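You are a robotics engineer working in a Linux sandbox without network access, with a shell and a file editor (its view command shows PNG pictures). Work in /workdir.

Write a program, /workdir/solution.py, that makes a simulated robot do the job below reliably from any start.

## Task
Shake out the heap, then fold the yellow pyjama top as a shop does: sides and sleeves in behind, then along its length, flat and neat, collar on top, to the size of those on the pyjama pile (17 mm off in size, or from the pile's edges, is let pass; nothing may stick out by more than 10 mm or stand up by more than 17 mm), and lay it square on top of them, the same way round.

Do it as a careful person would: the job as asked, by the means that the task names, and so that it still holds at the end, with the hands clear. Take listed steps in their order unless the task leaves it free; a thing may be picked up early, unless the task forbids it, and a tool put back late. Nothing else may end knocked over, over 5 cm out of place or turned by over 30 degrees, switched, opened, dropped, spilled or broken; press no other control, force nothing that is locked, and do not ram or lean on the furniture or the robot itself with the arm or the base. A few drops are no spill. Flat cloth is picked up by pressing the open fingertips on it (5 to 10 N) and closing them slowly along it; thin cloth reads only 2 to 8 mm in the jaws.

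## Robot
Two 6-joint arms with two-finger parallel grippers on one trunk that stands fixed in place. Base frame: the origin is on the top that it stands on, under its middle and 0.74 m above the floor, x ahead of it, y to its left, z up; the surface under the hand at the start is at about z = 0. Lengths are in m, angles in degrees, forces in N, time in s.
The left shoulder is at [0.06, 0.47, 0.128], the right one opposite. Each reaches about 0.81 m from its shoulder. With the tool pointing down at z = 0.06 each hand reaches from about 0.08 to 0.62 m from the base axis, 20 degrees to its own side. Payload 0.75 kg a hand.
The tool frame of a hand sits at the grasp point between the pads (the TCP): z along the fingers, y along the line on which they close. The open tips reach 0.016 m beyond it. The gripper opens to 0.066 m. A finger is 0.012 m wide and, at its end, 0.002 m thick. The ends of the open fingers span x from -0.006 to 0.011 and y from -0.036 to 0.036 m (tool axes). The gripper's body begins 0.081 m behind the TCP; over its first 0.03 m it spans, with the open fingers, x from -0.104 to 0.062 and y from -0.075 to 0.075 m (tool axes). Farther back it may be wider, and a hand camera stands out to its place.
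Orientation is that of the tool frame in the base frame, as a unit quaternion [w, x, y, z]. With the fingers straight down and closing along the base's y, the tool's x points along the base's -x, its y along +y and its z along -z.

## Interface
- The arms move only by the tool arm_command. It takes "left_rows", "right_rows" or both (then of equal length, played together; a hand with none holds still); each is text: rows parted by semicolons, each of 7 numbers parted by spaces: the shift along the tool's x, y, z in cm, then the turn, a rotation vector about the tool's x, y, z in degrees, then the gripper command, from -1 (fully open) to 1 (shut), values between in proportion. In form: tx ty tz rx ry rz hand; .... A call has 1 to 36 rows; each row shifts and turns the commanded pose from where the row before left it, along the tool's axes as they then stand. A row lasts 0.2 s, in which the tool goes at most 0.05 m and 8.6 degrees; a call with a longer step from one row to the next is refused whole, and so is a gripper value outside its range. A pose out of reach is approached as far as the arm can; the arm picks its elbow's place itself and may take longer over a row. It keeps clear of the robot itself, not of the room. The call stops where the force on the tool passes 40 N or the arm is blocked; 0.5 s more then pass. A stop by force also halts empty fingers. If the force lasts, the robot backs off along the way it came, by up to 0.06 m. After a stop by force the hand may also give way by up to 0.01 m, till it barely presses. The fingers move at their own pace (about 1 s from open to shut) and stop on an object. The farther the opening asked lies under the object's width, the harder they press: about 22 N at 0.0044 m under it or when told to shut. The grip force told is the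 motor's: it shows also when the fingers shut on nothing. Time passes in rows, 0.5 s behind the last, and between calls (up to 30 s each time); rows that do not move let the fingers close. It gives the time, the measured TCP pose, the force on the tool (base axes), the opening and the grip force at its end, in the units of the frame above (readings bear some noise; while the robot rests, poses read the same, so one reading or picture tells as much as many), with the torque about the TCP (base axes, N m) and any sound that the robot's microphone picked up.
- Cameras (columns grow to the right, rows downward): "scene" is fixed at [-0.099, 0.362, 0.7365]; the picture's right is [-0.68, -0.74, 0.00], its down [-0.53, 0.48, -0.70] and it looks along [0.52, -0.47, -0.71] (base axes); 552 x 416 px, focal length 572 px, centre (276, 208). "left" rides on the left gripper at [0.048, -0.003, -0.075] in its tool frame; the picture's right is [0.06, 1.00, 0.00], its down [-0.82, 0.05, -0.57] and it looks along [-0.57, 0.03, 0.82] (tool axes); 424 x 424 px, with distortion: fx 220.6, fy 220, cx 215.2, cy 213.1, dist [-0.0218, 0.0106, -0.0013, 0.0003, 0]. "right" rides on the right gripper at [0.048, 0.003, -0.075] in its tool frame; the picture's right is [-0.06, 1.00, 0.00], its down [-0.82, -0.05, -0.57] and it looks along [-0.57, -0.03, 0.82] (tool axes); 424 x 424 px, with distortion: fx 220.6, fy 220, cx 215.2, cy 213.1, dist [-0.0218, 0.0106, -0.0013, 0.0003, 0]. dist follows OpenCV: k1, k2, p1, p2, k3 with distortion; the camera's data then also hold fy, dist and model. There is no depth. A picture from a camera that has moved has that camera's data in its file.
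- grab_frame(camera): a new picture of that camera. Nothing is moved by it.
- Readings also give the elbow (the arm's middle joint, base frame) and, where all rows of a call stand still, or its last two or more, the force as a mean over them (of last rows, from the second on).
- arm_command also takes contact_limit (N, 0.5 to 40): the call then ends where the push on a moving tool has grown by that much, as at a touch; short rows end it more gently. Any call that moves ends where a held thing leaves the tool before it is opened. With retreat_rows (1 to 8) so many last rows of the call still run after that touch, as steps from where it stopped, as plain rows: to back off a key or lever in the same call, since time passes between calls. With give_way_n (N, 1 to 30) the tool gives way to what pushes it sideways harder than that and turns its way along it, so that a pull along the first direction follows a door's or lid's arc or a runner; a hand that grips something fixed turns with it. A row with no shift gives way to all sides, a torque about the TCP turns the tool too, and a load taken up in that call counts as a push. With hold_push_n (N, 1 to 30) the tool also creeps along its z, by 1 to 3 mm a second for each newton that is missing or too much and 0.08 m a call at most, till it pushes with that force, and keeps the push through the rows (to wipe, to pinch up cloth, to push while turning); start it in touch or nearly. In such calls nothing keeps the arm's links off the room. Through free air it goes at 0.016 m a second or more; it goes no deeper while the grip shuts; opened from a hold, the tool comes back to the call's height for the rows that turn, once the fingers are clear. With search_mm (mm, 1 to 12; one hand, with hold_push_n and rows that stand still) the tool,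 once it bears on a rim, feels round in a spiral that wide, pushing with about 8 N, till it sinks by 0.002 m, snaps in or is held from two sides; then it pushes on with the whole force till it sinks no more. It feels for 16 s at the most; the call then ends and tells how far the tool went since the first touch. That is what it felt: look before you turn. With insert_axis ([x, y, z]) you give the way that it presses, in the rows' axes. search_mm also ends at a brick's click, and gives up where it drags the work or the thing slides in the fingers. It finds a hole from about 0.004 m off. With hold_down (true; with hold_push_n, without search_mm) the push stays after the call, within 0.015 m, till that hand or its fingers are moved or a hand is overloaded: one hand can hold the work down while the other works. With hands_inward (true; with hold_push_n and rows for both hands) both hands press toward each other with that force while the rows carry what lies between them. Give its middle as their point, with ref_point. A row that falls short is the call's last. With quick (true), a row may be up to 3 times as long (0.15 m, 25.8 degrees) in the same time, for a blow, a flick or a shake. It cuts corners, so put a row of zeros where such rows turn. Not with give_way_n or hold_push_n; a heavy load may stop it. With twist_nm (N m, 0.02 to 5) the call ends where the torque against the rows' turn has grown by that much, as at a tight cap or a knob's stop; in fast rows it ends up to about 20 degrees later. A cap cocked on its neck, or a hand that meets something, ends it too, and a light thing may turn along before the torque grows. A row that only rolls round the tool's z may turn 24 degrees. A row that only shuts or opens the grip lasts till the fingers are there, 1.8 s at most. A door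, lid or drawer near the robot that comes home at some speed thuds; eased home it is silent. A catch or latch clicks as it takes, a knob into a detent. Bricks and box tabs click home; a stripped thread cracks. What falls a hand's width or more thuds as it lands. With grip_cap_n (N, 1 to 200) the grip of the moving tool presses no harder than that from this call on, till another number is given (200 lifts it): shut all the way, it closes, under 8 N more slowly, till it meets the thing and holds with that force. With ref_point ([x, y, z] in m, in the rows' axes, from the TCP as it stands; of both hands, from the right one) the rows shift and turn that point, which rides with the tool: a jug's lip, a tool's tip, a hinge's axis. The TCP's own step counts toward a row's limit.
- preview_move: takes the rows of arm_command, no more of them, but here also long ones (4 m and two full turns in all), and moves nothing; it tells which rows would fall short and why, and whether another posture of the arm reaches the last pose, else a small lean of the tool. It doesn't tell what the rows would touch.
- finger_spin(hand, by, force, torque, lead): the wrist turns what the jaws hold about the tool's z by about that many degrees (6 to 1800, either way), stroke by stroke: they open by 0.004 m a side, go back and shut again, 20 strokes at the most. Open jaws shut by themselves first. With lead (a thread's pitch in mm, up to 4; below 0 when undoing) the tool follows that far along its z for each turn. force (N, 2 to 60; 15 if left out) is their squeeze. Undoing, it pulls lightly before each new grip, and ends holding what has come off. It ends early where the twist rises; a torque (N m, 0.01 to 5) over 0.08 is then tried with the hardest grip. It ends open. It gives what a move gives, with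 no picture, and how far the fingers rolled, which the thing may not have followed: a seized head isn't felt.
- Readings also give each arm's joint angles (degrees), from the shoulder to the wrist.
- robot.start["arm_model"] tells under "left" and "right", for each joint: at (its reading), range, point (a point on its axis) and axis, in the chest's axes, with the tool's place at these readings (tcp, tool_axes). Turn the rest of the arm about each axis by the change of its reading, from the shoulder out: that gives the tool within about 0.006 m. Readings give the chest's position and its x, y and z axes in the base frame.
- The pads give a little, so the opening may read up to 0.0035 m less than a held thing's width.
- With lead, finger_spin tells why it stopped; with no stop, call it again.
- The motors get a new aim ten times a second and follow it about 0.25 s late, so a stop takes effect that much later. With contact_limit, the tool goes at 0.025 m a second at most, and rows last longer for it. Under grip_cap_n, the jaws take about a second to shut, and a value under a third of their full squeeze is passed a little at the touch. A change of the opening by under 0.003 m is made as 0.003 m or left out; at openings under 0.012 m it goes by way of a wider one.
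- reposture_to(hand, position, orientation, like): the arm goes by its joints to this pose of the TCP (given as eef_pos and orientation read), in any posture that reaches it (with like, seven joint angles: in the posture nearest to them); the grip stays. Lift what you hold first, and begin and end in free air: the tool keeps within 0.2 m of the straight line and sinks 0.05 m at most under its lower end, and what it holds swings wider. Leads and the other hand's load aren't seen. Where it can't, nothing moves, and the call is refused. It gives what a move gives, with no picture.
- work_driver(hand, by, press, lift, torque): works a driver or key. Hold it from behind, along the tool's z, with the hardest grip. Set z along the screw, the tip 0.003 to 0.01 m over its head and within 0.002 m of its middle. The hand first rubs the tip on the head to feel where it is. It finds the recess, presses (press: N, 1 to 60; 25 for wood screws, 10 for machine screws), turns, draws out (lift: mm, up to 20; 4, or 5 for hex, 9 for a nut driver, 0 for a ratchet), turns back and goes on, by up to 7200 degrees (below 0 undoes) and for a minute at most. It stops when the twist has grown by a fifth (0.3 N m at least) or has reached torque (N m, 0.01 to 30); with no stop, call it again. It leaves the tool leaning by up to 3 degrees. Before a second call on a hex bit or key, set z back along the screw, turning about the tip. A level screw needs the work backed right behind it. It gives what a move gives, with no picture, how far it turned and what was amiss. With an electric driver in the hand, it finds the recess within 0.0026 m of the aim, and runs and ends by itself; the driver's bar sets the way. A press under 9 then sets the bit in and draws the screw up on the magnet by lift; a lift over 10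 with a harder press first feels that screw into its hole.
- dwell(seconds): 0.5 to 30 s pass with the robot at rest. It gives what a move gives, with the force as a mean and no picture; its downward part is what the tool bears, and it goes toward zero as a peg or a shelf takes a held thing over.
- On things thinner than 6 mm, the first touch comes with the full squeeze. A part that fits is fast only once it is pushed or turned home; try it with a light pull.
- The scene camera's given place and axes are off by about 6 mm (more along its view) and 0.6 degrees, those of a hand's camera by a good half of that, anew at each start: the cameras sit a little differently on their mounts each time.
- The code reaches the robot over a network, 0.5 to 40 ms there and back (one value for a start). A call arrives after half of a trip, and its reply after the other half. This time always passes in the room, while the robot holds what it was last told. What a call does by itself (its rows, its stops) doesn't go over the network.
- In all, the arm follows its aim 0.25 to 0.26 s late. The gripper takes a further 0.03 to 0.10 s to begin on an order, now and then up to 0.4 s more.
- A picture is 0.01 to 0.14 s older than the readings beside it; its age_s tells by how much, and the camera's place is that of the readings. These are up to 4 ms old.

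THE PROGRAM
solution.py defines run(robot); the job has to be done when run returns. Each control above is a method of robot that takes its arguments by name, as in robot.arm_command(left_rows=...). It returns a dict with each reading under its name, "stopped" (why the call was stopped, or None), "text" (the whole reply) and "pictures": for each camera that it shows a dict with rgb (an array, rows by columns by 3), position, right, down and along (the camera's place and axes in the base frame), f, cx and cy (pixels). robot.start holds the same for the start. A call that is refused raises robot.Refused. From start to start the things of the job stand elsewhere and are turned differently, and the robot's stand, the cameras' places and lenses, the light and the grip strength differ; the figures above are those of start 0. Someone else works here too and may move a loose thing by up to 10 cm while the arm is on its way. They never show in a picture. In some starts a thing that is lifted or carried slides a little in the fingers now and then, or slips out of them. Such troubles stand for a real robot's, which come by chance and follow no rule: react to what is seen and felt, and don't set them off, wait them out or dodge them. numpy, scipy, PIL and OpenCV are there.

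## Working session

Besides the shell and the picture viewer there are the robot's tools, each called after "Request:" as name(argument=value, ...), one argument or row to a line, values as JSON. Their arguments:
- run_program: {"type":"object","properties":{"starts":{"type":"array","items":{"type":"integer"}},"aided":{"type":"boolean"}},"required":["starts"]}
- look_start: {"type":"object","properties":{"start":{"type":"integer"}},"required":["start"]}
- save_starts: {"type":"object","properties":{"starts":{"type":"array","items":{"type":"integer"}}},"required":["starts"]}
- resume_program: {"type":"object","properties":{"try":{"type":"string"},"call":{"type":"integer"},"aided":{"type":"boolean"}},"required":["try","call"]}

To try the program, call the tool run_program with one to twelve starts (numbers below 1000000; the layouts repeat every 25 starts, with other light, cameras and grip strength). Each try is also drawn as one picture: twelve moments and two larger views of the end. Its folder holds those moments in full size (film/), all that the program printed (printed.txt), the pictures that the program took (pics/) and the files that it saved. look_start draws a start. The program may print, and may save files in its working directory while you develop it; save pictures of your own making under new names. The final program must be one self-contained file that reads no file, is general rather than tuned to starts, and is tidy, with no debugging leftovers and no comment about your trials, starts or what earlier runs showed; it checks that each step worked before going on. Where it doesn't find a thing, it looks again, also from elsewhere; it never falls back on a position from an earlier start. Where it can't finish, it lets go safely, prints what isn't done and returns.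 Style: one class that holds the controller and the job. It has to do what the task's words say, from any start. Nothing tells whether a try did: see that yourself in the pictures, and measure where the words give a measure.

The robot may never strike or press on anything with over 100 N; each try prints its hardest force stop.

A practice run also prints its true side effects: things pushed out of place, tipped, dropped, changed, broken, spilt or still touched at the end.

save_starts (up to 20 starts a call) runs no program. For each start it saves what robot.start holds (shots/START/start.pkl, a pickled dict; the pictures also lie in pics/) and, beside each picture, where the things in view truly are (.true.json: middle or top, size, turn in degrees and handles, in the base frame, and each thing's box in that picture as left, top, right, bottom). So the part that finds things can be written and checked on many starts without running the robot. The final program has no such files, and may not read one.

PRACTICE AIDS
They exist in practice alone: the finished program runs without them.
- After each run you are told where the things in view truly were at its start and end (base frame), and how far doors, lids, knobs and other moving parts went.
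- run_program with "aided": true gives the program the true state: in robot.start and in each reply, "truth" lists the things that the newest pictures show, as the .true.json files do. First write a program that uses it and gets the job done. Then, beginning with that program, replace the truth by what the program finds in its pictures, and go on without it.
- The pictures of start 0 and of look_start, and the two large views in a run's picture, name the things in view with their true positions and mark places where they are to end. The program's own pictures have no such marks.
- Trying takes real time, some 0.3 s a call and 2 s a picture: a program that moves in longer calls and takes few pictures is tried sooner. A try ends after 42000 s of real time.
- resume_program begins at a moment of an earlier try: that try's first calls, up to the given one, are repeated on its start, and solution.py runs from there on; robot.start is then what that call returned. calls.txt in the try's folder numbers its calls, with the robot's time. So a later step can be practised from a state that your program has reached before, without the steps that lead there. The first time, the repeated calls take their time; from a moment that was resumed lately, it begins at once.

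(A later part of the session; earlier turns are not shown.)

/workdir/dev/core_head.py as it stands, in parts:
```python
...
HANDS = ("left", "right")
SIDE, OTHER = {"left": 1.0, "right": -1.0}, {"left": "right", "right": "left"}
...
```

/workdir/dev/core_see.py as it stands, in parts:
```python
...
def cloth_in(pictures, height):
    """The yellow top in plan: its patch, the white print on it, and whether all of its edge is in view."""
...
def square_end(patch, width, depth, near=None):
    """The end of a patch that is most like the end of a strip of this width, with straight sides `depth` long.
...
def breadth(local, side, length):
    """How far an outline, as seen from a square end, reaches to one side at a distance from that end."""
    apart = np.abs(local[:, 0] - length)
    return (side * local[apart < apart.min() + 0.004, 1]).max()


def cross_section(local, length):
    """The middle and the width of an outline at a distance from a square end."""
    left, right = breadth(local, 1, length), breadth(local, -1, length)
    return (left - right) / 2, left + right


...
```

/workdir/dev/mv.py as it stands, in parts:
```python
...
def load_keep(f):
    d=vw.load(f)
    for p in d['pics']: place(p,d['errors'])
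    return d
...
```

```bash
cd /workdir/dev; cat core_head.py; cat core_plan.py
```

```text
"""Shakes out a crumpled pyjama top, folds it as a shop does and lays it on the pile."""
import collections
import contextlib
import itertools
import math

import cv2
import numpy as np
from scipy.ndimage import map_coordinates
from scipy.optimize import least_squares
from scipy.spatial.transform import Rotation

cv2.setNumThreads(1)

HANDS = ("left", "right")
SIDE, OTHER = {"left": 1.0, "right": -1.0}, {"left": "right", "right": "left"}
UP = np.array([0.0, 0.0, 1.0])

# The arms: link lengths, the kink of the upper arm, joint ranges.
SHOULDER = {"left": np.array([0.06, 0.47, 0.128]), "right": np.array([0.06, -0.47, 0.128])}
UPPER_ARM, FOREARM, WRIST, KINK = 0.3059, 0.30, 0.20, 11.31
JOINT_LOW = np.array([-175.0, -104.0, 2.0, -175.0, 8.0, -175.0])
JOINT_HIGH = np.array([175.0, 70.0, 178.0, 175.0, 126.0, 175.0])
JOINT_SIGN = {"left": np.array([-1, 1, 1, -1, 1, -1]), "right": np.ones(6)}
TIP, FULL_OPENING, PRESS, MOST_ROLL = 0.016, 0.066, 7.0, 164.0
# Boxes (x, y and z ranges in tool axes) that enclose fingers, rail, camera mount and wrist.
GRIPPER = np.array([[(-0.012, 0.012), (-0.04, 0.04), (-0.08, 0.0)],
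                    [(-0.035, 0.062), (-0.075, 0.075), (-0.112, -0.078)],
                    [(-0.125, 0.03), (-0.035, 0.035), (-0.17, -0.08)],
                    [(-0.04, 0.04), (-0.04, 0.04), (-0.24, -0.11)]])
GRIPPER_POINTS = np.vstack([np.stack(np.meshgrid(*(np.linspace(*r, n) for r, n in zip(box, (4, 4, 3)))), -1).reshape(-1, 3)
                            for box in GRIPPER])

CAMERA_AT, CAMERA_AXES = np.array([0.048, 0.0, -0.075]), np.array([(0, -0.82, -0.57), (1, 0, 0), (0, -0.57, 0.82)])

# The workplace: walls ahead and on the left, the camera mast at the origin.
WALL_X, WALL_Y, ELBOW_LIMIT, MAST_RADIUS, FOOT_RADIUS = 0.735, 0.60, 0.515, 0.06, 0.115
PILE_TOP, RIM = 0.042, 0.012  # The rounded rim of a folded top does not show in its top's colour.

# The top, laid flat: the width of its body, its full and its least length, and the least reach of an uncurled sleeve.
BODY_WIDTH, FULL_LENGTH, FLAT_LENGTH, SLEEVE_REACH = 0.325, 0.44, 0.42, 0.224
LEAST_AREA = 0.01  # The top covers more than this however it lies.
MOON_AREA = 0.0015  # So much white shows only where the front lies up; of a top at full length, less tells it.
CUFF_REACH, CUFF_LENGTH, HEM_INSET = 0.23, 0.317, 0.02
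# Folds bulge beyond their line and spread when turned over, and the front is shorter once it lies on top of the other layers.
BULGE, HEM_ALLOWANCE, SIDE_ALLOWANCE, FOLD_ALLOWANCE = 0.008, 0.015, 0.0205, 0.014
EXTRA_LENGTH, SHORTENING = 0.026, 0.041

# Ways to pinch: how far within the edge the inner fingertip presses, the opening, the tilt, whether the outer finger sweeps
# the cloth to the inner one, and the tries: how much deeper, how far aside, and the least thickness that counts as a hold.
Pinch = collections.namedtuple("Pinch", "depth opening tilt sweep tries")
ANY_LAYER = ((0, 0, 0.0015), (0.004, 0.004, 0.0015), (0.008, -0.004, 0.0015), (0.013, 0, 0.0015), (0.03, 0, 0.0015))
ALL_LAYERS = ((0, 0, 0.0055), (-0.007, 0, 0.0015), (0.004, 0, 0.0015))
CUFF_PINCH, EDGE_PINCH = Pinch(0.019, 0.038, 0, False, ANY_LAYER), Pinch(0.026, 0.04, 4, True, ANY_LAYER)
LOOSE_PINCH, TOP_LAYER_PINCH = Pinch(0.032, 0.046, 6, True, ANY_LAYER), Pinch(0.05, 0.04, 0, True, ANY_LAYER)
CORNER_PINCH = Pinch(0.04, 0.064, 22, True, ALL_LAYERS)
UNTWIST, TAUT, LANDING, BRUSH, LAY_LEVEL = 0.75, 0.008, 0.008, 0.04, 0.02
ATTEMPTS, ROUNDS, PATIENCE, EVEN = 8, 30, 3600.0, 0.04
LEAST, MOST = -0.012, 0.016  # How far the top's outline may differ from the pile's.
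DRAW_RISE, DRAW_SLACK, DRAW_GAIN = 0.02, 0.012, 1.7
PATS = ((0.035, (0.058, -0.058)), (-0.03, (0.07, -0.024)), (-0.03, (0.024, -0.07)))

# The plan view of the table: rows run along x, columns along y.
CELL, PLAN_CORNER, PLAN_SHAPE = 0.002, np.array([-0.04, -0.60]), (388, 600)


def vec(*values):
    return np.array(values, float)


def unit(v):
    return np.asarray(v, float) / (np.linalg.norm(v) + 1e-12)


def heading_of(v):
    return math.degrees(math.atan2(v[1], v[0]))


def along(heading):
    return vec(math.cos(math.radians(heading)), math.sin(math.radians(heading)), 0.0)


def wrapped(degrees):
    return (degrees + 180.0) % 360.0 - 180.0


def turn(axis, degrees):
    return cv2.Rodrigues(unit(axis) * math.radians(degrees))[0]


def rotvec(R):
    return Rotation.from_matrix(R).as_rotvec()


def tool_axes(yaw, lean=0.0, toward=None):
    """Fingers down, closing across `yaw`, then leant so that they point toward a heading."""
    down = turn(UP, yaw) @ np.diag([-1.0, 1.0, -1.0])
    return turn(along((yaw if toward is None else toward) - 90.0), lean) @ down


def outward(hand, p):
    """Heading from the hand's shoulder to a point."""
    return heading_of(np.asarray(p)[:2] - SHOULDER[hand][:2])


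def forward_kinematics(hand, q):
    """TCP, tool axes, and a point and the direction of every joint's axis."""
    ahead, across = along(q[0]), along(q[0] + 90.0)
    upper, fore = math.radians(q[1] + KINK), math.radians(q[1] + q[2])
    elbow = SHOULDER[hand] + UPPER_ARM * (math.sin(upper) * ahead + math.cos(upper) * UP)
    forearm = math.sin(fore) * ahead + math.cos(fore) * UP
    wrist = elbow + FOREARM * forearm
    rolled = tool_axes(q[0], 180.0 - q[1] - q[2]) @ turn(UP, q[3])
    R = rolled @ turn((0, 1, 0), q[4]) @ turn(UP, q[5])
    points = np.array([SHOULDER[hand], SHOULDER[hand], elbow, wrist, wrist, wrist])
    return wrist + WRIST * R[:, 2], R, points, np.array([UP, across, across, forearm, rolled[:, 1], R[:, 2]])


def inverse_kinematics(hand, p, R):
    """Joint angles for a pose; where the arm is too short, those of the stretched arm."""
    w = p - WRIST * R[:, 2] - SHOULDER[hand]
    d = np.clip(np.linalg.norm(w), 0.05, UPPER_ARM + FOREARM - 1e-6)
    upper = math.degrees(math.atan2(math.hypot(w[0], w[1]), w[2])
                         - math.acos((UPPER_ARM ** 2 + d * d - FOREARM ** 2) / (2 * UPPER_ARM * d)))
    bend = 180.0 - math.degrees(math.acos((UPPER_ARM ** 2 + FOREARM ** 2 - d * d) / (2 * UPPER_ARM * FOREARM)))
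    M = tool_axes(heading_of(w), 180.0 - upper - bend).T @ R
    wrist = np.degrees([math.atan2(M[1, 2], M[0, 2]), math.acos(np.clip(M[2, 2], -1, 1)), math.atan2(M[2, 1], -M[2, 0])])
    return vec(heading_of(w), upper - KINK, bend + KINK, *wrist)


def elbow_y(hand, q):
    return SHOULDER[hand][1] + UPPER_ARM * math.sin(math.radians(q[1] + KINK)) * math.sin(math.radians(q[0]))


def off_the_wall(hand, q):
    """Joint angles with the upper arm brought forward until the elbow clears the wall."""
    while elbow_y(hand, q) > ELBOW_LIMIT and q[1] < -KINK:
        q = q + (0, 1, -1, 0, 0, 0)
    return q


def feasible(hand, p, R, margin=1.0):
    """Whether the arm reaches the pose with room at its joints, clear of walls, mast and table."""
    q = inverse_kinematics(hand, p, R)
    if q[2] < KINK + 12 + 8 * margin or abs(q[3]) > 120:
        return False
    if np.any(q < JOINT_LOW + 4 + 3 * margin) or np.any(q > JOINT_HIGH - 4 - 3 * margin):
        return False
    if elbow_y(hand, q) > ELBOW_LIMIT - 0.008 * margin:
        return False
    body = GRIPPER_POINTS @ R.T + p
    low = body[body[:, 2] < 0.16]
    return (body[:, 0].max() < WALL_X - 0.015 and body[:, 1].max() < WALL_Y - 0.02 and body[48:, 2].min() > 0.012
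            and np.all(np.hypot(low[:, 0], low[:, 1]) > np.interp(low[:, 2], (0.03, 0.085, 0.1), (MAST_RADIUS, 0.048, 0.025)))
            and np.all(np.linalg.norm(low[:, :2] - SHOULDER[hand][:2], axis=1) > FOOT_RADIUS))


def leant_into_reach(hand, p, R, margin=1.0, roll=None):
    """The orientation nearest to R, leaning along the arm, in which the hand reaches p; the wrist goes on from `roll`."""
    axis = along(outward(hand, p) - 90.0)
    for start, lean in itertools.product((R, upright(R)), sorted(range(-60, 101, 2), key=abs)):
        leant = turn(axis, lean) @ start
        wanted = inverse_kinematics(hand, p, leant)[5]
        wanted = wanted if roll is None else roll + wrapped(wanted - roll)
        leant = leant @ turn(UP, np.clip(wanted, -MOST_ROLL, MOST_ROLL) - wanted)
        if feasible(hand, p, leant, margin):
            return leant
    raise RuntimeError(f"the {hand} hand cannot reach {np.round(p, 2)}")


def clearance(pose_a, pose_b):
    """Distance between two grippers."""
    nearest = np.inf
    for (p, R), (q, S) in ((pose_a, pose_b), (pose_b, pose_a)):
        local = ((GRIPPER_POINTS @ R.T + p - q) @ S)[:, None]
        outside = np.maximum(0.0, np.maximum(GRIPPER[:, :, 0] - local, local - GRIPPER[:, :, 1]))
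        nearest = min(nearest, np.linalg.norm(outside, axis=2).min())
    return nearest


def between(pose_a, pose_b, share):
    return (pose_a[0] + share * (pose_b[0] - pose_a[0]),
            pose_a[1] @ cv2.Rodrigues(share * rotvec(pose_a[1].T @ pose_b[1]))[0])


def rows_between(pose_a, pose_b, pace, degrees):
    return max(1, math.ceil(np.linalg.norm(pose_b[0] - pose_a[0]) / pace),
               math.ceil(np.degrees(np.linalg.norm(rotvec(pose_a[1].T @ pose_b[1]))) / degrees))


def astray(place, aim):
    """Whether a hand is farther from its aim than the friction of its joints explains."""
    return np.linalg.norm((place - aim) / (0.04, 0.04, 0.08)) > 1


def reaching(hand, tips, R, roll=None):
    """The TCP pose that puts the fingertips at a point, leaning from R no more than the arm needs."""
    for _ in range(2):
        R = leant_into_reach(hand, tips - TIP * R[:, 2], R, roll=roll)
    return tips - TIP * R[:, 2], R


def pinch_axes(spots, depth=0.0, tilt=0.0, goals=None):
    """For each hand's (spot, direction of closing), the least leaning axes that keep the hands apart.

    The hands can go on by `depth` that way, and tilt so that the rear fingertip is the lower.
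    With goals, (place, turn about the vertical), the wrists keep room to get there.
    """
    choices = []
    for hand, (place, closing) in spots.items():
        options = []
        for quarter, skew, lean in itertools.product((-90, 90), (0, -10, 10, -20, 20, -35, 35), range(-50, 51, 5)):
            heading = heading_of(closing) + skew
            R = turn(along(heading - 90), tilt) @ tool_axes(heading + quarter, lean)
            p = place - TIP * R[:, 2]
            if all(feasible(hand, p + shift, R) for shift in (0.0, depth * along(heading), 0.05 * UP)):
                roll, crowded = inverse_kinematics(hand, p, R)[5], False
                if goals:
                    (goal, twist), other = goals[hand], goals[OTHER[hand]][0]
                    roll = max(abs(roll), abs(roll - twist + outward(hand, goal) - outward(hand, p)))
                    crowded = np.linalg.norm(other - goal) < 0.2 and along(heading + quarter + twist) @ (other - goal) > 0
                options.append((abs(lean) + 1.3 * abs(skew) + 0.2 * abs(roll) + 2 * max(0, abs(roll) - 155) + 60 * crowded,
                                (p, R), (p + depth * along(heading), R)))
        choices.append(options)
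    for choice in sorted(itertools.product(*choices), key=lambda choice: sum(option[0] for option in choice))[:4000]:
        if len(choice) == 1 or all(clearance(a, b) > 0.03 for a, b in zip(choice[0][1:], choice[1][1:])):
            return {hand: option[1][1] for hand, option in zip(spots, choice)}
    raise RuntimeError("the cloth lies where the hands cannot pinch it")


def upright(R):
    """The axes with the fingers straight down that close in the same direction as R."""
    return tool_axes(heading_of(R[:, 1]) - 90.0)


def turn_to(direction, heading):
    """The least turn about the vertical that lays a direction along a heading, either way round."""
    return turn(UP, wrapped(2 * (heading - heading_of(direction))) / 2)


def looking_at(hand, p, target, tilt=6.0, roll=0.0):
    """Tool axes that point the fingers from p at a target, rolled about them and tilted back."""
    z = unit(target - p)
    x = -along(outward(hand, p))
    x = unit(x - z * (x @ z))
    return np.stack([x, np.cross(z, x), z], 1) @ turn(UP, roll) @ turn((0, 1, 0), tilt)


def view_pose(hand, p, target):
    """A pose at or near p from which the hand's camera has a target in its free view; failing that, a place ahead of the target."""
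    refuge = vec(0.16, 0.34 * SIDE[hand], 0.3)
    for ahead in np.arange(0.0, 0.4, 0.03):
        for place in np.linspace(p + ahead * along(0), refuge, 2 + int(np.linalg.norm(refuge - p) / 0.01)):
            R = looking_at(hand, place, target + ahead * along(0))
            if feasible(hand, place, R):
                return place, R
    raise RuntimeError(f"the {hand} hand cannot look at {np.round(target, 2)}")


def overhead_pose(hand, eye, points):
    """A pose with the hand's camera at the eye, or as near as the arm reaches, and most of the points clear of the fingers."""
    for _ in range(30):
        options, heading = [], outward(hand, eye)
        for roll, lean in itertools.product(range(-150, 151, 30), range(-20, 41, 10)):
            R = tool_axes(heading + roll, lean, heading)
            right, down, ahead = ((points - eye) @ R @ CAMERA_AXES).T
            free = (np.maximum(abs(right), abs(down)) < 0.88 * ahead) & ((down < -0.34 * ahead) | (abs(right) < 0.18 * ahead))
            if feasible(hand, eye - R @ CAMERA_AT, R):
                options.append((0.001 * abs(roll) - free.mean(), eye - R @ CAMERA_AT, R))
        if options:
            return min(options, key=lambda option: option[0])[1:]
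        eye = eye + 0.01 * unit(vec(0.3, 0.3 * SIDE[hand], 0.22) - eye)
    raise RuntimeError(f"the {hand} hand cannot look down from {np.round(eye, 2)}")


def bearing_views(hand, skip, count=13):
    """Poses that look at the table from places, tilts and rolls which differ widely."""
    poses = []
    for k in itertools.count(500 * skip):
        ahead, aside, high, tilt, roll = (0.5 + k * np.sqrt([2, 3, 5, 7, 11])) % 1
        target = vec(0.3, 0.04, 0.03) if hand == "left" or len(poses) % 2 else vec(0.38, -0.3, 0.0)
        p = vec(0.18 + 0.36 * ahead, SIDE[hand] * (0.42 * aside - 0.05), 0.2 + 0.22 * high)
        R = looking_at(hand, p, target, 25 * tilt - 3, 160 * roll - 80)
        if R[2, 2] < -0.6 and feasible(hand, p, R, 2):
            poses.append((roll, (p, R)))
        if len(poses) == count:
            return [pose for _, pose in sorted(poses, key=lambda item: item[0])]


def hand_for(end, side):
    """The hand that is nearer to a side of cloth which lies along the table."""
    return "left" if side * along(end["heading"] + 90)[1] > 0 else "right"


def ready_to_fold(top):
    return (not top["face_up"] and not top["curled"] and top["fit"] > 0.93 and top["length"] > FLAT_LENGTH
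            and abs(top["heading"]) > 171 and top["middle"][0] < 0.58)


def straight(end, width, short):
    """Whether folded cloth has even sides about a width apart, up to `short` of its far end."""
    sides = np.array([[breadth(end["local"], side, length) for length in np.arange(0.02, end["length"] - short, 0.01)] for side in (1, -1)])
    return np.ptp(sides, axis=1).max() < EVEN and abs(sides.max(1).sum() - width) < EVEN + 0.002


def arch(start, goal, rise):
    """Points on the way over which an edge is folded, with a rest at the goal."""
    return [start + (goal - start) * (1 - math.cos(a)) / 2 + rise * math.sin(a) * UP for a in np.radians([36, 72, 108, 144, 180, 180])]


def near(pile, goal):
    ahead, aside = seen_from(goal, pile["middle"])
    return abs(aside) < 0.022 and math.hypot(ahead, aside) < 0.04 and abs(wrapped(pile["heading"] - goal["heading"])) < 15


def slid(pile, way, share=1.0):
    """The pile after a share of a way: (distance to its left, its turn)."""
    distance, twist = share * way[0], share * way[1]
    chord = distance * np.sinc(twist / 360) * along(pile["heading"] + 90 + twist / 2)
    return dict(pile, middle=pile["middle"] + chord, heading=pile["heading"] + twist)


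def way_to(pile, goal):
    """The way that comes nearest to bringing the pile to a goal pose."""
    def misses(way):
        there = slid(pile, way)
        return np.append((there["middle"] - goal["middle"])[:2], 0.0015 * wrapped(there["heading"] - goal["heading"]))

    distance, twist = least_squares(misses, (seen_from(pile, goal["middle"])[1], 0.0), x_scale=(0.01, 5)).x
    return distance, np.clip(twist, -300 * abs(distance), 300 * abs(distance))


def pushing_point(way):
    """Where, along the pile's side, a push makes it take a way."""
    return 0.014 * math.radians(way[1]) / way[0]


def pushing(hand, pile, way, first, last, leans):
    """Fingertip poses that steer the pile between two shares of a way, or None if the hand cannot follow."""
    side = -math.copysign(1, way[0])
    stages = [(slid(pile, way, first), 0.036)] + [(slid(pile, way, share), -0.006) for share in np.linspace(first, last, 6)]
    for nearer, lean, yaw in itertools.product((0.0, 0.025), leans, (90, -90)):
        point = np.clip(pushing_point(way), -0.065, 0.045) - nearer
        poses = [(spot(stage, max(point, -0.065), side * (pile["width"] / 2 + gap), 0.012),
                  tool_axes(stage["heading"] + yaw, lean, stage["heading"] - 90 * side)) for stage, gap in stages]
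        if all(feasible(hand, p - TIP * R[:, 2], R) for p, R in poses):
            if np.ptp([inverse_kinematics(hand, p - TIP * R[:, 2], R)[5] for p, R in poses]) < 180:
                return poses
    return None


def pushes(pile, way, tiers=3):
    """The hands and their poses that slide the pile, in one push or two; None if they cannot.

    Fingers that lean well back touch the lowest top alone, so that the others ride on it.
    """
    for leans, share in itertools.product(((30, 35, 25, 40, 45, 50), (20, 15, 10), (5, 0))[:tiers], (0.0, 0.4, 0.6, 0.25)):
        rest = pushing("right", pile, way, share, 1.0, leans)
        first = rest and share and pushing("left", pile, way, 0.0, share, (30, 40, 50, 58))
        if rest and (first or not share):
            return [(hand, poses) for hand, poses in (("left", first), ("right", rest)) if poses]
    return None


def possible_way(pile, goal):
    """The way that the hands can follow which is most like the best one toward a goal pose, with its pushes."""
    distance, twist = way_to(pile, goal)
    for share, more in itertools.product((1.0, 0.93, 0.75, 0.5), (0, -4, 4, -8, 8, -13, 13)):
        way = share * distance, share * (twist + more)
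        planned = pushes(pile, way)
        if planned:
            return way, planned
    raise RuntimeError("the hands cannot get behind the pile")


def way_into_reach(pile, cloth):
    """The way on which to slide the pile so that both hands reach it, short of the cloth and with a way back."""
    options = []
    for way in itertools.product(np.arange(0.03, 0.36, 0.015), range(-60, 61, 5)):
        there = slid(pile, way)
        room = np.hypot(*np.maximum(0, np.abs(seen_from(there, cloth)) - (pile["length"] / 2, pile["width"] / 2)).T).min()
        first, last = (spot(there, ahead, 0.075) - SHOULDER["left"] for ahead in (-0.13, 0.095))
        reach = max(np.hypot(*first[:2]) - 0.02, np.hypot(*last[:2]))
        cramped = max(0, 0.19 - np.hypot(*(spot(there, -0.115, -0.075) - SHOULDER["right"])[:2]))
        if room > 0.025 and first[0] > 0.0 and reach < 0.75 and there["middle"][1] < cloth[:, 1].min() and abs(pushing_point(way)) < 0.075:
            options.append((10 * max(0, reach - 0.66) + 10 * max(0, 0.08 - first[0]) + 10 * cramped + 0.5 * way[0]
                            + 0.0015 * abs(way[1]) / way[0], way))
    for _, way in sorted(options):
        if pushes(pile, way, 2) and pushes(slid(pile, way), way_to(slid(pile, way), pile), 2):
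            return way
    raise RuntimeError("the pile cannot be brought within reach of both hands")
```

```bash
cd /workdir/dev; cat core_see.py; cat devrun.py; cat fk
```

```text
def cells_to_table(cells):
    """Table coordinates of OpenCV points (column, row) of the plan view."""
    return PLAN_CORNER + CELL * np.asarray(cells, float).reshape(-1, 2)[:, ::-1]


def project(picture, points):
    """Pixels of points and their distance ahead of the camera."""
    local = (np.asarray(points, np.float32) - picture["place"].astype(np.float32)) @ picture["view"].astype(np.float32)
    depth = np.maximum(local[..., 2], 1e-3)
    x, y = np.clip(local[..., 0] / depth, -1.6, 1.6), np.clip(local[..., 1] / depth, -1.6, 1.6)
    K, (k1, k2, p1, p2, k3) = lens(picture)
    r2 = x * x + y * y
    radial = 1 + r2 * (k1 + r2 * (k2 + r2 * k3))
    u = K[0, 0] * (x * radial + 2 * p1 * x * y + p2 * (r2 + 2 * x * x)) + K[0, 2]
    v = K[1, 1] * (y * radial + p1 * (r2 + 2 * y * y) + 2 * p2 * x * y) + K[1, 2]
    return np.stack([u, v], -1).astype(np.float32), depth


def plan_points(height, step=1):
    rows, columns = np.mgrid[:PLAN_SHAPE[0]:step, :PLAN_SHAPE[1]:step]
    return np.stack([PLAN_CORNER[0] + CELL * rows, PLAN_CORNER[1] + CELL * columns, np.full(rows.shape, height)], -1).astype(np.float32)


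def colour_layers(picture):
    """Per pixel, from 0 to 255: yellow cloth, the pile's top, white print, and not hidden by the robot.

    Colours are judged against the wood of the table in the same picture.
    """
    def chroma(blur):
        smooth = cv2.GaussianBlur(picture["rgb"].astype(np.float32), (0, 0), blur)
        log = np.log(smooth + 3)
        return np.stack([log[..., 0] - log[..., 1], log[..., 1] - log[..., 2], smooth.max(2)], -1)

    fine, coarse, fingers = chroma(0.7), chroma(1.6), finger_mask(picture)
    on_table = cv2.remap(coarse * (1 - fingers)[..., None], project(picture, plan_points(0.0, 3))[0], None, cv2.INTER_NEAREST)
    warm = on_table[(on_table[..., 0] > 0.08) & (on_table[..., 1] > 0.2) & (on_table[..., 2] > 35)]
    if len(warm) < 50:
        return np.zeros(fingers.shape + (4,), np.uint8)
    tint = warm[:, 1] - warm[:, 0]
    wood = np.median(warm[tint < np.percentile(tint, 15) + 0.16], 0)
    red, yellow = fine[..., 0] - wood[0], fine[..., 1] - wood[1]
    neutral = (np.abs(coarse[..., 0] - wood[0] + 0.25) < 0.22) & (np.abs(coarse[..., 1] - wood[1] + 0.42) < 0.25)
    robot = (neutral & (coarse[..., 2] < 0.55 * wood[2])) | (coarse[..., 2] < 0.2 * wood[2])
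    hidden = cv2.dilate(cv2.morphologyEx(robot.astype(np.uint8), cv2.MORPH_OPEN, square(5)) | fingers,
                        square(7))
    cloth = np.clip((yellow - red - 0.05) / 0.26, 0, 1) * (red > -0.3) * (yellow > 0)
    pile = np.clip((-red - 0.2) / 0.35, 0, 1) * np.clip((yellow + 0.8) / 0.2, 0, 1)
    white = (yellow < -0.25) & (red > -0.42) & (fine[..., 2] > 0.85 * wood[2])
    return (255 * np.stack([cloth, pile, white, 1 - hidden], -1)).round().astype(np.uint8)


def plan_views(pictures, height):
    """Each picture's colour layers laid on a level plane, and how much each cell of it counts."""
    points = plan_points(height)
    for picture in pictures:
        pixels, depth = project(picture, points)
        flat = cv2.remap(picture["layers"], pixels, None, cv2.INTER_LINEAR) / np.float32(255)
        steep = (picture["place"][2] - height) / np.linalg.norm(points - picture["place"].astype(np.float32), axis=2)
        yield flat[..., :3], (flat[..., 3] > 0.99) * np.clip(steep - 0.35, 0, 1) ** 2 / depth ** 2 * picture.get("trust", 1)


def plan(pictures, height):
    """The blended plan view: layers for cloth, pile and print, and where anything was seen."""
    blend = total = 0
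    for layers, weight in plan_views(pictures, height):
        blend, total = blend + layers * weight[..., None], total + weight
    return blend / (total[..., None] + 1e-9), total > 0


def square(size):
    return np.ones((size, size), np.uint8)


def area(mask):
    return float(mask.sum()) * CELL ** 2


def centre_of(patch):
    return vec(*cells_to_table(cv2.findNonZero(patch)).mean(0), 0.0)


def largest_patch(mask):
    """The largest connected part of a mask, with its holes filled."""
    mask = cv2.morphologyEx(mask.astype(np.uint8), cv2.MORPH_OPEN, square(3))
    contours = cv2.findContours(mask, cv2.RETR_EXTERNAL, cv2.CHAIN_APPROX_NONE)[0]
    patch = np.zeros(mask.shape, np.uint8)
    if contours:
        cv2.drawContours(patch, [max(contours, key=cv2.contourArea)], -1, 1, cv2.FILLED)
    return patch


def outline(patch):
    """Points on the table round a patch."""
    contours = cv2.findContours(patch, cv2.RETR_EXTERNAL, cv2.CHAIN_APPROX_NONE)[0]
    if not contours:
        raise RuntimeError("the cloth is not to be seen")
    return cells_to_table(max(contours, key=len))


def cloth_in(pictures, height):
    """The yellow top in plan: its patch, the white print on it, and whether all of its edge is in view."""
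    layers, seen = plan(pictures, height)
    yellow = largest_patch(layers[..., 0] > 0.5)
    hull = cv2.fillConvexPoly(np.zeros_like(yellow), cv2.convexHull(cv2.findNonZero(yellow)), 1) if yellow.any() else yellow
    white = cv2.morphologyEx((layers[..., 2] > 0.5).astype(np.uint8), cv2.MORPH_OPEN, square(3)) & hull
    patch = largest_patch(cv2.morphologyEx(yellow | white, cv2.MORPH_CLOSE, square(3)))
    return {"patch": patch, "white": white, "height": height,
            "whole": area(patch) > LEAST_AREA and area(cv2.dilate(patch, square(5)) & (1 - patch) & ~seen) < 0.0002}


def bared(cloth, pictures):
    """How much of the place where the cloth was seen shows none in newer pictures."""
    layers, seen = plan(pictures, cloth["height"])
    inside = cv2.erode(cloth["patch"], square(13)) & (1 - cv2.dilate(cloth["white"], square(21)))
    return area(cv2.morphologyEx(inside & seen & (np.maximum(layers[..., 0], layers[..., 2]) < 0.2), cv2.MORPH_OPEN, square(9)))


def footprint(pictures, height=0.006):
    """The part of the table that a heap covers from all sides."""
    return largest_patch(sum(weight * ((np.maximum(layers[..., 0], layers[..., 2]) < 0.3) - 0.12)
                             for layers, weight in plan_views(pictures, height)) < 0)


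def distance_field(patch):
    """A function that tells how far points lie outside a patch (below zero: inside)."""
    field = cv2.distanceTransform(1 - patch, cv2.DIST_L2, 5) - cv2.distanceTransform(patch, cv2.DIST_L2, 5)
    field = CELL * (field - 0.5 * np.sign(field))
    return lambda points: map_coordinates(field, ((np.asarray(points)[:, :2] - PLAN_CORNER) / CELL).T, order=1, mode="nearest")


def tip_of(patch, point, radius=0.035):
    """The direction in which the cloth spreads from a point of its outline."""
    near = cells_to_table(cv2.findNonZero(patch)) - point[:2]
    return unit(vec(*near[np.linalg.norm(near, axis=1) < radius].mean(0), 0.0))


def far_ends(patch):
    """The two points of a patch that lie farthest apart."""
    hull = [vec(*point, 0) for point in cv2.convexHull(outline(patch).astype(np.float32)).reshape(-1, 2)]
    return max(itertools.combinations(hull, 2), key=lambda two: np.linalg.norm(two[0] - two[1]))


def extreme(patch, heading):
    """The point of a patch that lies farthest toward a heading."""
    edge = outline(patch)
    return vec(*edge[np.argmax(edge @ along(heading)[:2])], 0)


def corners_toward(patch, heading):
    """The two corners of a patch's end toward a heading, far enough apart for both hands."""
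    for skew in (45, 58, 68):
        corners = extreme(patch, heading - skew), extreme(patch, heading + skew)
        if np.linalg.norm(corners[0] - corners[1]) > 0.14:
            return corners
    return far_ends(patch)


def spot(end, length, aside, height=0.0):
    """A point given by its distance from a square end, along the cloth and to the left of that."""
    return end["middle"] + length * along(end["heading"]) + aside * along(end["heading"] + 90) + height * UP


def seen_from(end, points):
    """Distances of table points from a square end, along the cloth and to the left of that."""
    return (np.asarray(points)[..., :2] - end["middle"][:2]) @ np.stack([along(end["heading"]), along(end["heading"] + 90)], 1)[:2]


def square_end(patch, width, depth, near=None):
    """The end of a patch that is most like the end of a strip of this width, with straight sides `depth` long.

    Gives its middle, the heading into the cloth, its width, the share of its edges that lie as they should,
    the length of the patch and its outline as seen from there.
    """
    distance = distance_field(patch)
    across, down = np.linspace(-0.45, 0.45, 31), np.linspace(0.012, depth, 20)

    def misses(x):
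        end = {"middle": vec(x[0], x[1], 0), "heading": 1000 * x[2]}
        return distance(np.vstack([spot(end, 0.0, x[3] * across[:, None])] + [spot(end, down[:, None], side * x[3] / 2) for side in (-1, 1)]))

    edge = outline(patch)
    centre = centre_of(patch)[:2]
    corners = cv2.approxPolyDP(cv2.convexHull(edge.astype(np.float32)), 0.004, True).reshape(-1, 2)
    guesses = []
    for a, b in itertools.permutations(corners.astype(float), 2):
        heading = heading_of(b - a) + 90
        if 0.6 * width < np.linalg.norm(b - a) < 1.25 * width and along(heading)[:2] @ (centre - a) > 0:
            if near is None or abs(wrapped(heading - near)) < 35:
                guesses.append(vec(*(a + b) / 2, heading / 1000, np.linalg.norm(b - a)))
    fits = []
    for x in sorted(guesses, key=lambda x: np.minimum(np.abs(misses(x)), 0.03).sum())[:6]:
        for scale in (0.01, 0.003):
            x = least_squares(misses, x, loss="cauchy", f_scale=scale, x_scale=0.01, diff_step=1e-3, max_nfev=25).x
        fit = np.mean(1 / (1 + (misses(x) / 0.007) ** 4))
        fits.append((fit - 2 * abs(x[3] - width), {"middle": vec(x[0], x[1], 0), "heading": wrapped(1000 * x[2]), "width": x[3], "fit": fit}))
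    if not fits:
        return None
    end = max(fits, key=lambda item: item[0])[1]
    local = seen_from(end, edge)
    return dict(end, length=local[np.abs(local[:, 1]) < 0.085, 0].max() + CELL / 2, local=local)


def breadth(local, side, length):
    """How far an outline, as seen from a square end, reaches to one side at a distance from that end."""
    apart = np.abs(local[:, 0] - length)
    return (side * local[apart < apart.min() + 0.004, 1]).max()


def cross_section(local, length):
    """The middle and the width of an outline at a distance from a square end."""
    left, right = breadth(local, 1, length), breadth(local, -1, length)
    return (left - right) / 2, left + right


def sleeve_fold(local, side, width):
    """Where to take a cuff of an outline and where to lay it, along and aside, so that the folded sides come a width apart.

    The second side makes up for what the first one is off.
    """
    length = local[side * local[:, 1] > (side * local[:, 1]).max() - 0.004, 0].mean() - 0.012
    reach, first = breadth(local, side, length), np.mean([breadth(local, 1, at) for at in (0.18, 0.27, 0.35)])
    line = width / 2 - BULGE + (side < 0) * np.clip(width / 2 - first, -0.008, 0.008)
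    return (length, reach), (np.clip(length + 0.037, CUFF_LENGTH - 0.012, CUFF_LENGTH + 0.015),
                             2 * line - CUFF_REACH - np.clip((reach - CUFF_REACH) / 2, -0.01, 0.01))


def collar_tips(local):
    """By hand, the ends of the collar in an outline."""
    chest = local[np.abs(local[:, 0] - local[:, 0].max() + 0.06) < 0.02, 1]
    middle, tips = (chest.max() + chest.min()) / 2, {}
    for hand in HANDS:
        aside = SIDE[hand] * (local[:, 1] - middle)
        tips[hand] = local[np.argmax(local[:, 0] - 10 * (aside - 0.058) ** 2 - (aside < 0.045))]
    return tips


def pile_in(pictures):
    """The pile's top: its middle, the heading of its collar, its size and its outline; None if it does not show."""
    layers = plan(pictures, PILE_TOP - 0.002)[0]
    patch = largest_patch(layers[..., 1] > 0.5)
    moon = patch & (layers[..., 2] > 0.5)
    end = square_end(patch, 0.18, 0.17, heading_of(centre_of(patch) - centre_of(moon))) if moon.any() else None
    return end and dict(end, middle=spot(end, end["length"] / 2, 0), length=end["length"] + RIM, width=end["width"] + RIM,
                        outline=outline(patch))


def overhangs(pile, local):
    """How far an outline, as seen from the pile, reaches beyond its edges: [[collar, fold], [left, right]]."""
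    return np.stack([local.max(0), -local.min(0)], 1) - vec(pile["length"], pile["width"])[:, None] / 2


def fault_of(pile, local):
    """What is amiss with the outline of the top on the pile, if anything."""
    beyond = overhangs(pile, local)
    if beyond.sum(1).min() < LEAST or beyond.sum(1).max() > MOST:
        return "the top has not come to the pile's size"
    if beyond.min() < LEAST or beyond.max() > MOST:
        return "the top has not come to lie square on the pile"
    edges = [[breadth(local[:, ::-1], -1, aside) - pile["length"] / 2 for aside in np.linspace(-0.07, 0.07, 15)]]
    edges += [[breadth(local, side, length) - pile["width"] / 2 for length in np.linspace(-0.09, 0.06, 15)] for side in (1, -1)]
    if np.min(edges) < -0.03 or np.max(np.max(edges, 1) - np.median(edges, 1)) > 0.011:
        return "an edge of the top is not straight"
    return None



import inspect, os, pickle, time, traceback
TAGS = {"see_heap": "heap", "see_top": "top", "see_sides": "sides", "see_strip": "strip", "see_pack": "pack", "see_stack": "laid", "find_pile": "pile", "find_stack": "final", "see_tangle": "tangle"}
STAGES = ("spread_heap", "shake_open", "lay_by_hem", "lay_across", "smooth_sleeve", "fold_point", "fold_length", "lay_on_pile", "slide", "put_down", "draw_out", "pat", "fetch")


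def caller(names):
    return next((f.function for f in inspect.stack(0) if f.function in names), "?")


def brief(d):
    return {k: np.round(v, 3) if isinstance(v, (float, np.floating, np.ndarray)) else v for k, v in d.items() if k not in ("local", "outline", "patch", "white")} if isinstance(d, dict) else d


class Dev(Job):
    def __init__(self, robot):
        super().__init__(robot)
        self.log, self.t0, self.n, self.last_truth, self.calls = open("log.txt", "a"), time.time(), 0, None, 0
        self.piles, self.attempt = {}, 0
        np.set_printoptions(precision=4, suppress=True, linewidth=250, legacy="1.25")
        for name in ("square_end", "bared", "overhangs", "straight", "way_into_reach", "fault_of"):
            globals()[name] = self.logged(globals().setdefault("_" + name, globals()[name]), name)
        for name in ("see_top", "find_pile", "find_stack", "see_pack"):
            setattr(self, name, self.logged(getattr(self, name), name))
        globals()["print"] = lambda *a, **k: __import__("builtins").print(*a, **k) if k else (self.note("PRINT", *a), __import__("builtins").print(*a))

    def logged(self, f, name):
        def g(*a, **k):
            out = f(*a, **k)
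            self.note(name.upper(), brief(out))
            return out
        return g

    def note(self, *things):
        print(f"[{self.reply['time_s']:.1f} {time.time() - self.t0:.0f} #{self.calls}]", *things, file=self.log, flush=True)

    def see_truth(self, reply):
        for t in reply.get("truth") or []:
            if "yellow" in t["name"]: self.last_truth = t
            elif "folded" in t["name"]: self.piles[t["centre"][2] > 0.02] = (t["centre"], t["yaw"])

    def fold_and_stack(self):
        self.attempt += 1
        v = variant(self.s, self.attempt); globals().update(v); self.note("ATTEMPT", self.attempt, v)
        super().fold_and_stack()
        self.note("GOOD", self.attempt)
        if self.attempt <= FORCED and time.time() - self.t0 < CAP - 4500: raise RuntimeError("forced")

    def send(self, paths, **options):
        if time.time() - self.t0 > CAP: raise TimeoutError("cap")
        stopped = super().send(paths, **options)
        self.calls += 1
        self.see_truth(self.reply)
        self.note("  ", len(next(iter(paths.values()))), options or "", *(f"{h[0]} {self.tips(h).round(3)} e{(1000 * (self.reading(h)[0] - self.sent[h][0])).round()} F{self.reply[h + '_force']} g{self.gap(h)}" for h in paths), stopped or "")
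        if stopped: self.note("STOP", caller(STAGES), stopped)
        return stopped

    def press_and_close(self, hand, *a):
        super().press_and_close(hand, *a)
        self.note("PINCH", caller(STAGES), hand, self.gap(hand))

    def carry(self, *legs, **options):
        super().carry(*legs, **options)
        if caller(STAGES) in ("lay_on_pile", "shake_open", "draw_out", "fetch"): self.glance(caller(STAGES)[:5])

    def put_down(self):
        self.note("PUT DOWN", traceback.format_exc()); self.glance("mishap")
        super().put_down()

    def settle(self, hand):
        super().settle(hand); self.calls += 1

    def take(self, camera):
        reply = self.robot.grab_frame(camera=camera); self.calls += 1
        self.see_truth(reply)
        robot, self.robot = self.robot, type("R", (), {"grab_frame": staticmethod(lambda camera: reply)})
        picture = super().take(camera)
        self.robot = robot
        return picture

    def survey(self, *a):
        return self.keep(TAGS.get(caller(TAGS), "x"), super().survey(*a))

    def look_down(self, *a):
        return self.keep(TAGS.get(caller(TAGS), "x"), super().look_down(*a))

    def look_over_edges(self, *a):
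        return self.keep("laid", super().look_over_edges(*a))

    def keep(self, tag, pictures):
        self.n += 1
        pickle.dump(dict(pics=[{k: v for k, v in p.items() if k != "layers"} for p in pictures], truth=self.last_truth, piles=self.piles, errors=self.errors, pile=self.pile, home=self.home), open(f"k{self.n:03d}_{tag}.pkl", "wb"))
        self.note("KEEP", self.n, tag, {k: v for k, v in (self.last_truth or {}).items() if k not in ("name", "box")}, "PILES", self.piles)
        return pictures

    def glance(self, tag):
        self.keep("g_" + tag, [self.take(c) for c in ("scene",) + HANDS])


def run(robot):
    job = Dev(robot)
    global AIDED
    AIDED = "truth" in robot.start or "fk_" in os.getcwd()
    s = int(os.getcwd().split("start")[-1].split("_")[0]) if AIDED else 0
    job.s = s; globals().update(variant(s, 0))
    try:
        job.work(); print("done")
    except (RuntimeError, robot.Refused) as e:
        job.note(traceback.format_exc()); print("failed", e); job.give_up()
    except Exception as e:
        job.note(traceback.format_exc()); print("BUG", e)
    print(s, "real", round(time.time() - job.t0))
#!/bin/bash
cd /workdir; python3 dev/fake2.py 0 1 2 3 4 5 6 7 8 9 10 11 12 > /tmp/a.txt 2>&1 & python3 dev/fake2.py 13 14 15 16 17 18 19 20 21 22 23 24 > /tmp/b.txt 2>&1; wait
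cat /tmp/a.txt /tmp/b.txt | cut -c1-130 | uniq -w 25 | grep -v "Against the pile\|pretend\|^done\| real \|slipped or caught\.$" | paste -sd' ' | sed 's/releases [0-9]*/\n/g' | grep -n -v "^ *sim time [0-9]* $"
```

```bash
cat /tmp/fg.py; ls /workdir/runs | tail -30; df -h /workdir | tail -1; cat /workdir/dev/at.py; cat /workdir/dev/pf.py
```

```text
exec(open("/workdir/dev/pv.py").read().split("a=sys.argv; ims=[]; box=(-0.15")[0])
import re
ims=[]; box=(-0.04,0.16,-0.13,0.13)
for dd in sorted(glob.glob('/workdir/runs/031_start*')):
    L=open(dd+'/log.txt').read().split('\n')
    for i in [j for j,l in enumerate(L) if 'PINCH lay_on_pile right' in l]:
        k=[int(l.split('KEEP ')[1].split()[0]) for l in L[:i] if 'KEEP' in l and ' pack ' in l][-1]
        d=load_keep(f'{dd}/k{k:03d}_pack.pkl'); e=square_end(cloth_in(d['pics'],0.014)['patch'],0.18,0.17,180); c=spot(e,0.1145,0); h=e['heading']
        m=mosaic(framed(d,c,h),0.016,3,box,power=5).copy()
        F=lambda P:(np.array(P)[...,:2]-c[:2])@np.stack([along(h),along(h+90)],1)[:2]
        pix=lambda q:(int(1500*(box[3]-q[1])),int(1500*(box[1]-q[0])))
        g=[]
        for j in (i,[j for j in range(i) if 'PINCH lay_on_pile left' in L[j]][-1]):
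            a,b=(F(np.array(re.search(r' [lr] \[([^\]]*)\]',L[n]).group(1).split(),float)) for n in (j-2,j-1))
            u=unit(b-a); cv2.line(m,pix(a-.03*u),pix(a+.03*u),(255,0,0),1); cv2.circle(m,pix(b),3,(0,0,255),1); g.append(L[j].split()[-1])
        for P in d['truth']['own_corners'][2:]: cv2.circle(m,pix(F(P)),3,(0,255,255),1)
        cv2.putText(m,dd[-3:]+' r%s l%s'%tuple(g),(4,14),0,0.5,(255,255,255),1); ims.append(m)
vw.sheet(ims,5,'/workdir/pics/v.png')
029_start141
029_start142
029_start143
029_start144
029_start146
029_start147
030_start150
030_start152
030_start154
030_start155
030_start158
030_start161
030_start163
030_start165
030_start167
030_start171
030_start173
030_start174
031_start134
031_start138
031_start142
031_start146
031_start147
031_start152
031_start155
031_start158
031_start161
031_start165
031_start171
031_start173
/dev/vda        252G   16G   66G  20% /
"""at.py runs: one line per attempt"""
import sys,glob,re
num=lambda l,k:float(re.search(r"'%s': (-?[0-9.]+)"%k,l).group(1))
for run in sys.argv[1].split(','):
  for d in sorted(glob.glob(f'/workdir/runs/{run}_start*')):
    L=open(d+'/log.txt').read().split('\n'); top=None; row=None; rows=[]; prev=''
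    for i,l in enumerate(L):
        if 'SEE_TOP {' in l: top=l
        if 'KEEP' in l and ' sides ' in l and top:
            row=dict(s='%s %s top w%3d L%3d f%.2f'%(run,d.split('start')[1],1e3*num(top,'width'),1e3*num(top,'length'),num(top,'fit')),g=[],o=[],r='')
            m=re.search(r"'top_z': ([0-9.]+)",l); row['s']+=' z%2d'%(1e3*float(m.group(1))) if m else ''
            rows.append(row); top=None
        if not row: continue
        if 'KEEP' in l and ' strip ' in l and 'strip' not in row and 'SQUARE_END {' in L[i+1]: row['strip']='w%3d L%3d'%(1e3*num(L[i+1],'width'),1e3*num(L[i+1],'length'))
        if 'SEE_PACK {' in l and 'hem_width' in l: row['pack']='w%3d L%3d hw%3d'%(1e3*num(l,'width'),1e3*num(l,'length'),1e3*num(l,'hem_width'))
        if 'PINCH lay_on' in l: row['g'].append('%.1f'%(1e3*float(l.split()[-1])))
        if 'OVERHANGS' in l: prev=l+L[i+1]
        if 'FAULT_OF' in l:
            v=[round(1e3*float(x)) for x in re.findall(r'-?[0-9]+\.[0-9]*',prev.split('OVERHANGS')[1])]; row['o']=v+[v[0]+v[1],v[2]+v[3]]; row['r']=l.split('FAULT_OF')[1][-22:]
        if 'PRINT' in l and ('over.' in l or 'anew' in l or 'failed' in l) and not row['r']: row['r']=l.split('PRINT')[1][-60:]
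    for r in rows: print(r['s'],'| strip',r.get('strip'),'| pack',r.get('pack'),'| g',*r['g'],'|',r['o'],r['r'])
"""pf.py run starts which: edge profiles of the k-th laid keep against the true pile"""
exec(open('/workdir/dev/mv.py').read().split("if __name__")[0])
mm=lambda a:' '.join('%3d'%round(1000*x) for x in np.ravel(a))
def stack_cloth(d,pile):
    corners = vec(-1, 1, 1, 1, 1, -1, -1, -1).reshape(4, 2) * (pile["length"] / 2, pile["width"] / 2)
    cells=seen_from(pile, plan_points(0.0)) / np.abs(corners[0])
    for p,a,b in zip(d['pics'],corners,np.roll(corners,1,axis=0)): p['trust']=1 + 30 * (cells @ np.sign((a + b).round(6)) >= np.abs(cells).max(2)).astype(np.uint8)
    return cloth_in(d['pics'],PILE_TOP+0.016)
if __name__=='__main__':
  a=sys.argv
  for dd in sorted(glob.glob(f'/workdir/runs/{a[1]}_start*'),key=lambda d:int(d.split('start')[1])):
    s=dd.split('start')[1]
    if a[2]!='all' and s not in a[2].split(','): continue
    fs=files(a[1],['laid'],[s])
    for f in (fs if a[3]=='all' else [fs[int(k)] for k in a[3].split(',') if fs]):
        d=load_keep(f); est=d['pile']; cloth=stack_cloth(d,est)
        pile=est
        if d['piles']: c,h=d['piles'][True]; pile=dict(middle=vec(*c[:2],0),heading=h+90,length=.229,width=.189)
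        L=seen_from(pile,outline(cloth['patch']))
        prof={'fold':[breadth(L[:,::-1],-1,v)-.1145 for v in np.linspace(-.07,.07,15)],'left':[breadth(L,1,u)-.0945 for u in np.linspace(-.09,.06,15)],'right':[breadth(L,-1,u)-.0945 for u in np.linspace(-.09,.06,15)]}
        o=overhangs(pile,L)
        teal=largest_patch(plan(d['pics'],PILE_TOP-0.002)[0][...,1]>0.5)
        print(s,f[-12:-9],'max',mm(o),'size',mm(o.reshape(2,2).sum(1)),'|',' | '.join(k+' '+mm([min(p),np.median(p)]) for k,p in prof.items()),'| moon %.4f'%area(cloth['white']),'z',d['truth'] and mm(d['truth']['top_z']-.042),'est',mm(seen_from(pile,est['middle'])),mm([est['length']-.229,est['width']-.189]),'teal',mm(overhangs(est,seen_from(est,outline(teal)))) if teal.any() else '')
```

```bash
cd /workdir/dev; cat > /tmp/eg.py <<'EOF'
exec(open("/workdir/dev/pv.py").read().split("a=sys.argv; ims=[]; box=(-0.15")[0])
import re
num=lambda l,k:float(re.search(r"'%s': (-?[0-9.]+)"%k,l).group(1))
for dd in sorted(glob.glob('/workdir/runs/03[01]_start*')):
    L=open(dd+'/log.txt').read().split('\n')
    for i in [j for j,l in enumerate(L) if 'PINCH lay_on_pile right' in l]:
        k=[int(l.split('KEEP ')[1].split()[0]) for l in L[:i] if 'KEEP' in l and ' pack ' in l][-1]
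        sp=[l for l in L[:i] if 'SEE_PACK {' in l][-1]
        d=load_keep(f'{dd}/k{k:03d}_pack.pkl'); e=square_end(cloth_in(d['pics'],0.014)['patch'],0.189,0.17,180)
        hem=np.clip(num(sp,'hem'),.175,.183); hw=num(sp,'hem_width'); length=hem-.028
        middle,width=cross_section(e['local'],length+.01)
        half=min(hw,width-.012)/2; inner=half-.024
        old=np.clip(math.degrees(math.asin(min(1.0, (width / 2 + 0.007 - inner) / 0.059))), 38, 54)
        out=[]
        for hand in HANDS:
            side=-SIDE[hand]
            edge=max(breadth(e['local'],side,length+m) for m in (.03,.04,.05))-side*middle
            g=[l for l in L[:i+1] if 'PINCH lay_on_pile '+hand in l][-1].split()[-1]
            out.append('%s edge-w/2 %+3d old clear %+3d new skew %2d g %s'%(hand[0],1e3*(edge-width/2),1e3*(inner+.059*math.sin(math.radians(old))-edge),math.degrees(math.asin(min(1,(edge+.01-inner)/.059))),g))
        print(dd[-12:],'w %d hw %d old skew %d'%(1e3*width,1e3*hw,old),' | '.join(out))
EOF
python3 /tmp/eg.py
```

```text
Traceback (most recent call last):
  File "/tmp/eg.py", line 9, in <module>
    d=load_keep(f'{dd}/k{k:03d}_pack.pkl'); e=square_end(cloth_in(d['pics'],0.014)['patch'],0.189,0.17,180)
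  File "<string>", line 4, in load_keep
  File "/workdir/dev/vw.py", line 2, in load
    def load(f): return pickle.load(open(f,'rb'))
                                    ~~~~^^^^^^^^
FileNotFoundError: [Errno 2] No such file or directory: '/workdir/runs/030_start150/k017_pack.pkl'
```

```bash
cd /workdir/dev; ls /workdir/runs/030_start150 | head; for r in 027 028 029 030 031; do echo $r $(ls /workdir/runs/${r}_*/k*_pack.pkl 2>/dev/null | wc -l); done; sed -i "s/03\[01\]_start/031_start/" /tmp/eg.py; python3 /tmp/eg.py
```

```text
calls.txt
film.png
k001_pile.pkl
k015_pile.pkl
k016_pile.pkl
k018_g_lay_o.pkl
k019_g_lay_o.pkl
k020_g_lay_o.pkl
k021_laid.pkl
k022_g_draw_.pkl
027 24
028 26
029 0
030 1
031 30
031_start134 w 166 hw 131 old skew 54 l edge-w/2  +0 old clear  +6 new skew 59 g 0.0073 | r edge-w/2  -1 old clear  +7 new skew 58 g 0.0061
031_start138 w 182 hw 158 old skew 47 l edge-w/2  +0 old clear  +7 new skew 51 g 0.0074 | r edge-w/2  -5 old clear +12 new skew 44 g 0.0081
031_start142 w 186 hw 159 old skew 49 l edge-w/2  -7 old clear +14 new skew 43 g 0.0063 | r edge-w/2  +0 old clear  +7 new skew 52 g 0.0077
031_start146 w 180 hw 156 old skew 46 l edge-w/2  +5 old clear  +1 new skew 60 g 0.0067 | r edge-w/2  -3 old clear +10 new skew 46 g 0.0081
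031_start147 w 170 hw 158 old skew 39 l edge-w/2  +5 old clear  +1 new skew 51 g 0.0063 | r edge-w/2  +0 old clear  +7 new skew 41 g 0.0067
031_start152 w 184 hw 172 old skew 38 l edge-w/2  +4 old clear  +2 new skew 49 g 0.007 | r edge-w/2  -4 old clear +11 new skew 37 g 0.007
031_start152 w 180 hw 174 old skew 38 l edge-w/2  +4 old clear  +2 new skew 48 g 0.0041 | r edge-w/2  -2 old clear  +9 new skew 40 g 0.0076
031_start155 w 173 hw 155 old skew 42 l edge-w/2  +0 old clear  +7 new skew 46 g 0.0064 | r edge-w/2  -3 old clear +10 new skew 41 g 0.0075
031_start155 w 178 hw 165 old skew 39 l edge-w/2  +0 old clear  +6 new skew 44 g 0.0066 | r edge-w/2  -1 old clear  +8 new skew 41 g 0.0057
031_start158 w 184 hw 156 old skew 49 l edge-w/2  -2 old clear  +9 new skew 50 g 0.0073 | r edge-w/2  -3 old clear +10 new skew 48 g 0.0067
031_start158 w 176 hw 166 old skew 38 l edge-w/2  +2 old clear  +4 new skew 46 g 0.0067 | r edge-w/2  -4 old clear +11 new skew 36 g 0.0076
031_start161 w 174 hw 153 old skew 45 l edge-w/2  -1 old clear  +8 new skew 48 g 0.0078 | r edge-w/2  +0 old clear  +7 new skew 48 g 0.0071
031_start165 w 186 hw 166 old skew 44 l edge-w/2  -1 old clear  +8 new skew 46 g 0.007 | r edge-w/2  -2 old clear  +9 new skew 44 g 0.0065
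031_start171 w 170 hw 164 old skew 38 l edge-w/2  +0 old clear  +7 new skew 42 g 0.0066 | r edge-w/2  +0 old clear  +7 new skew 41 g 0.0078
031_start173 w 180 hw 156 old skew 46 l edge-w/2  +5 old clear  +1 new skew 60 g 0.0068 | r edge-w/2  -5 old clear +12 new skew 43 g 0.0079
```

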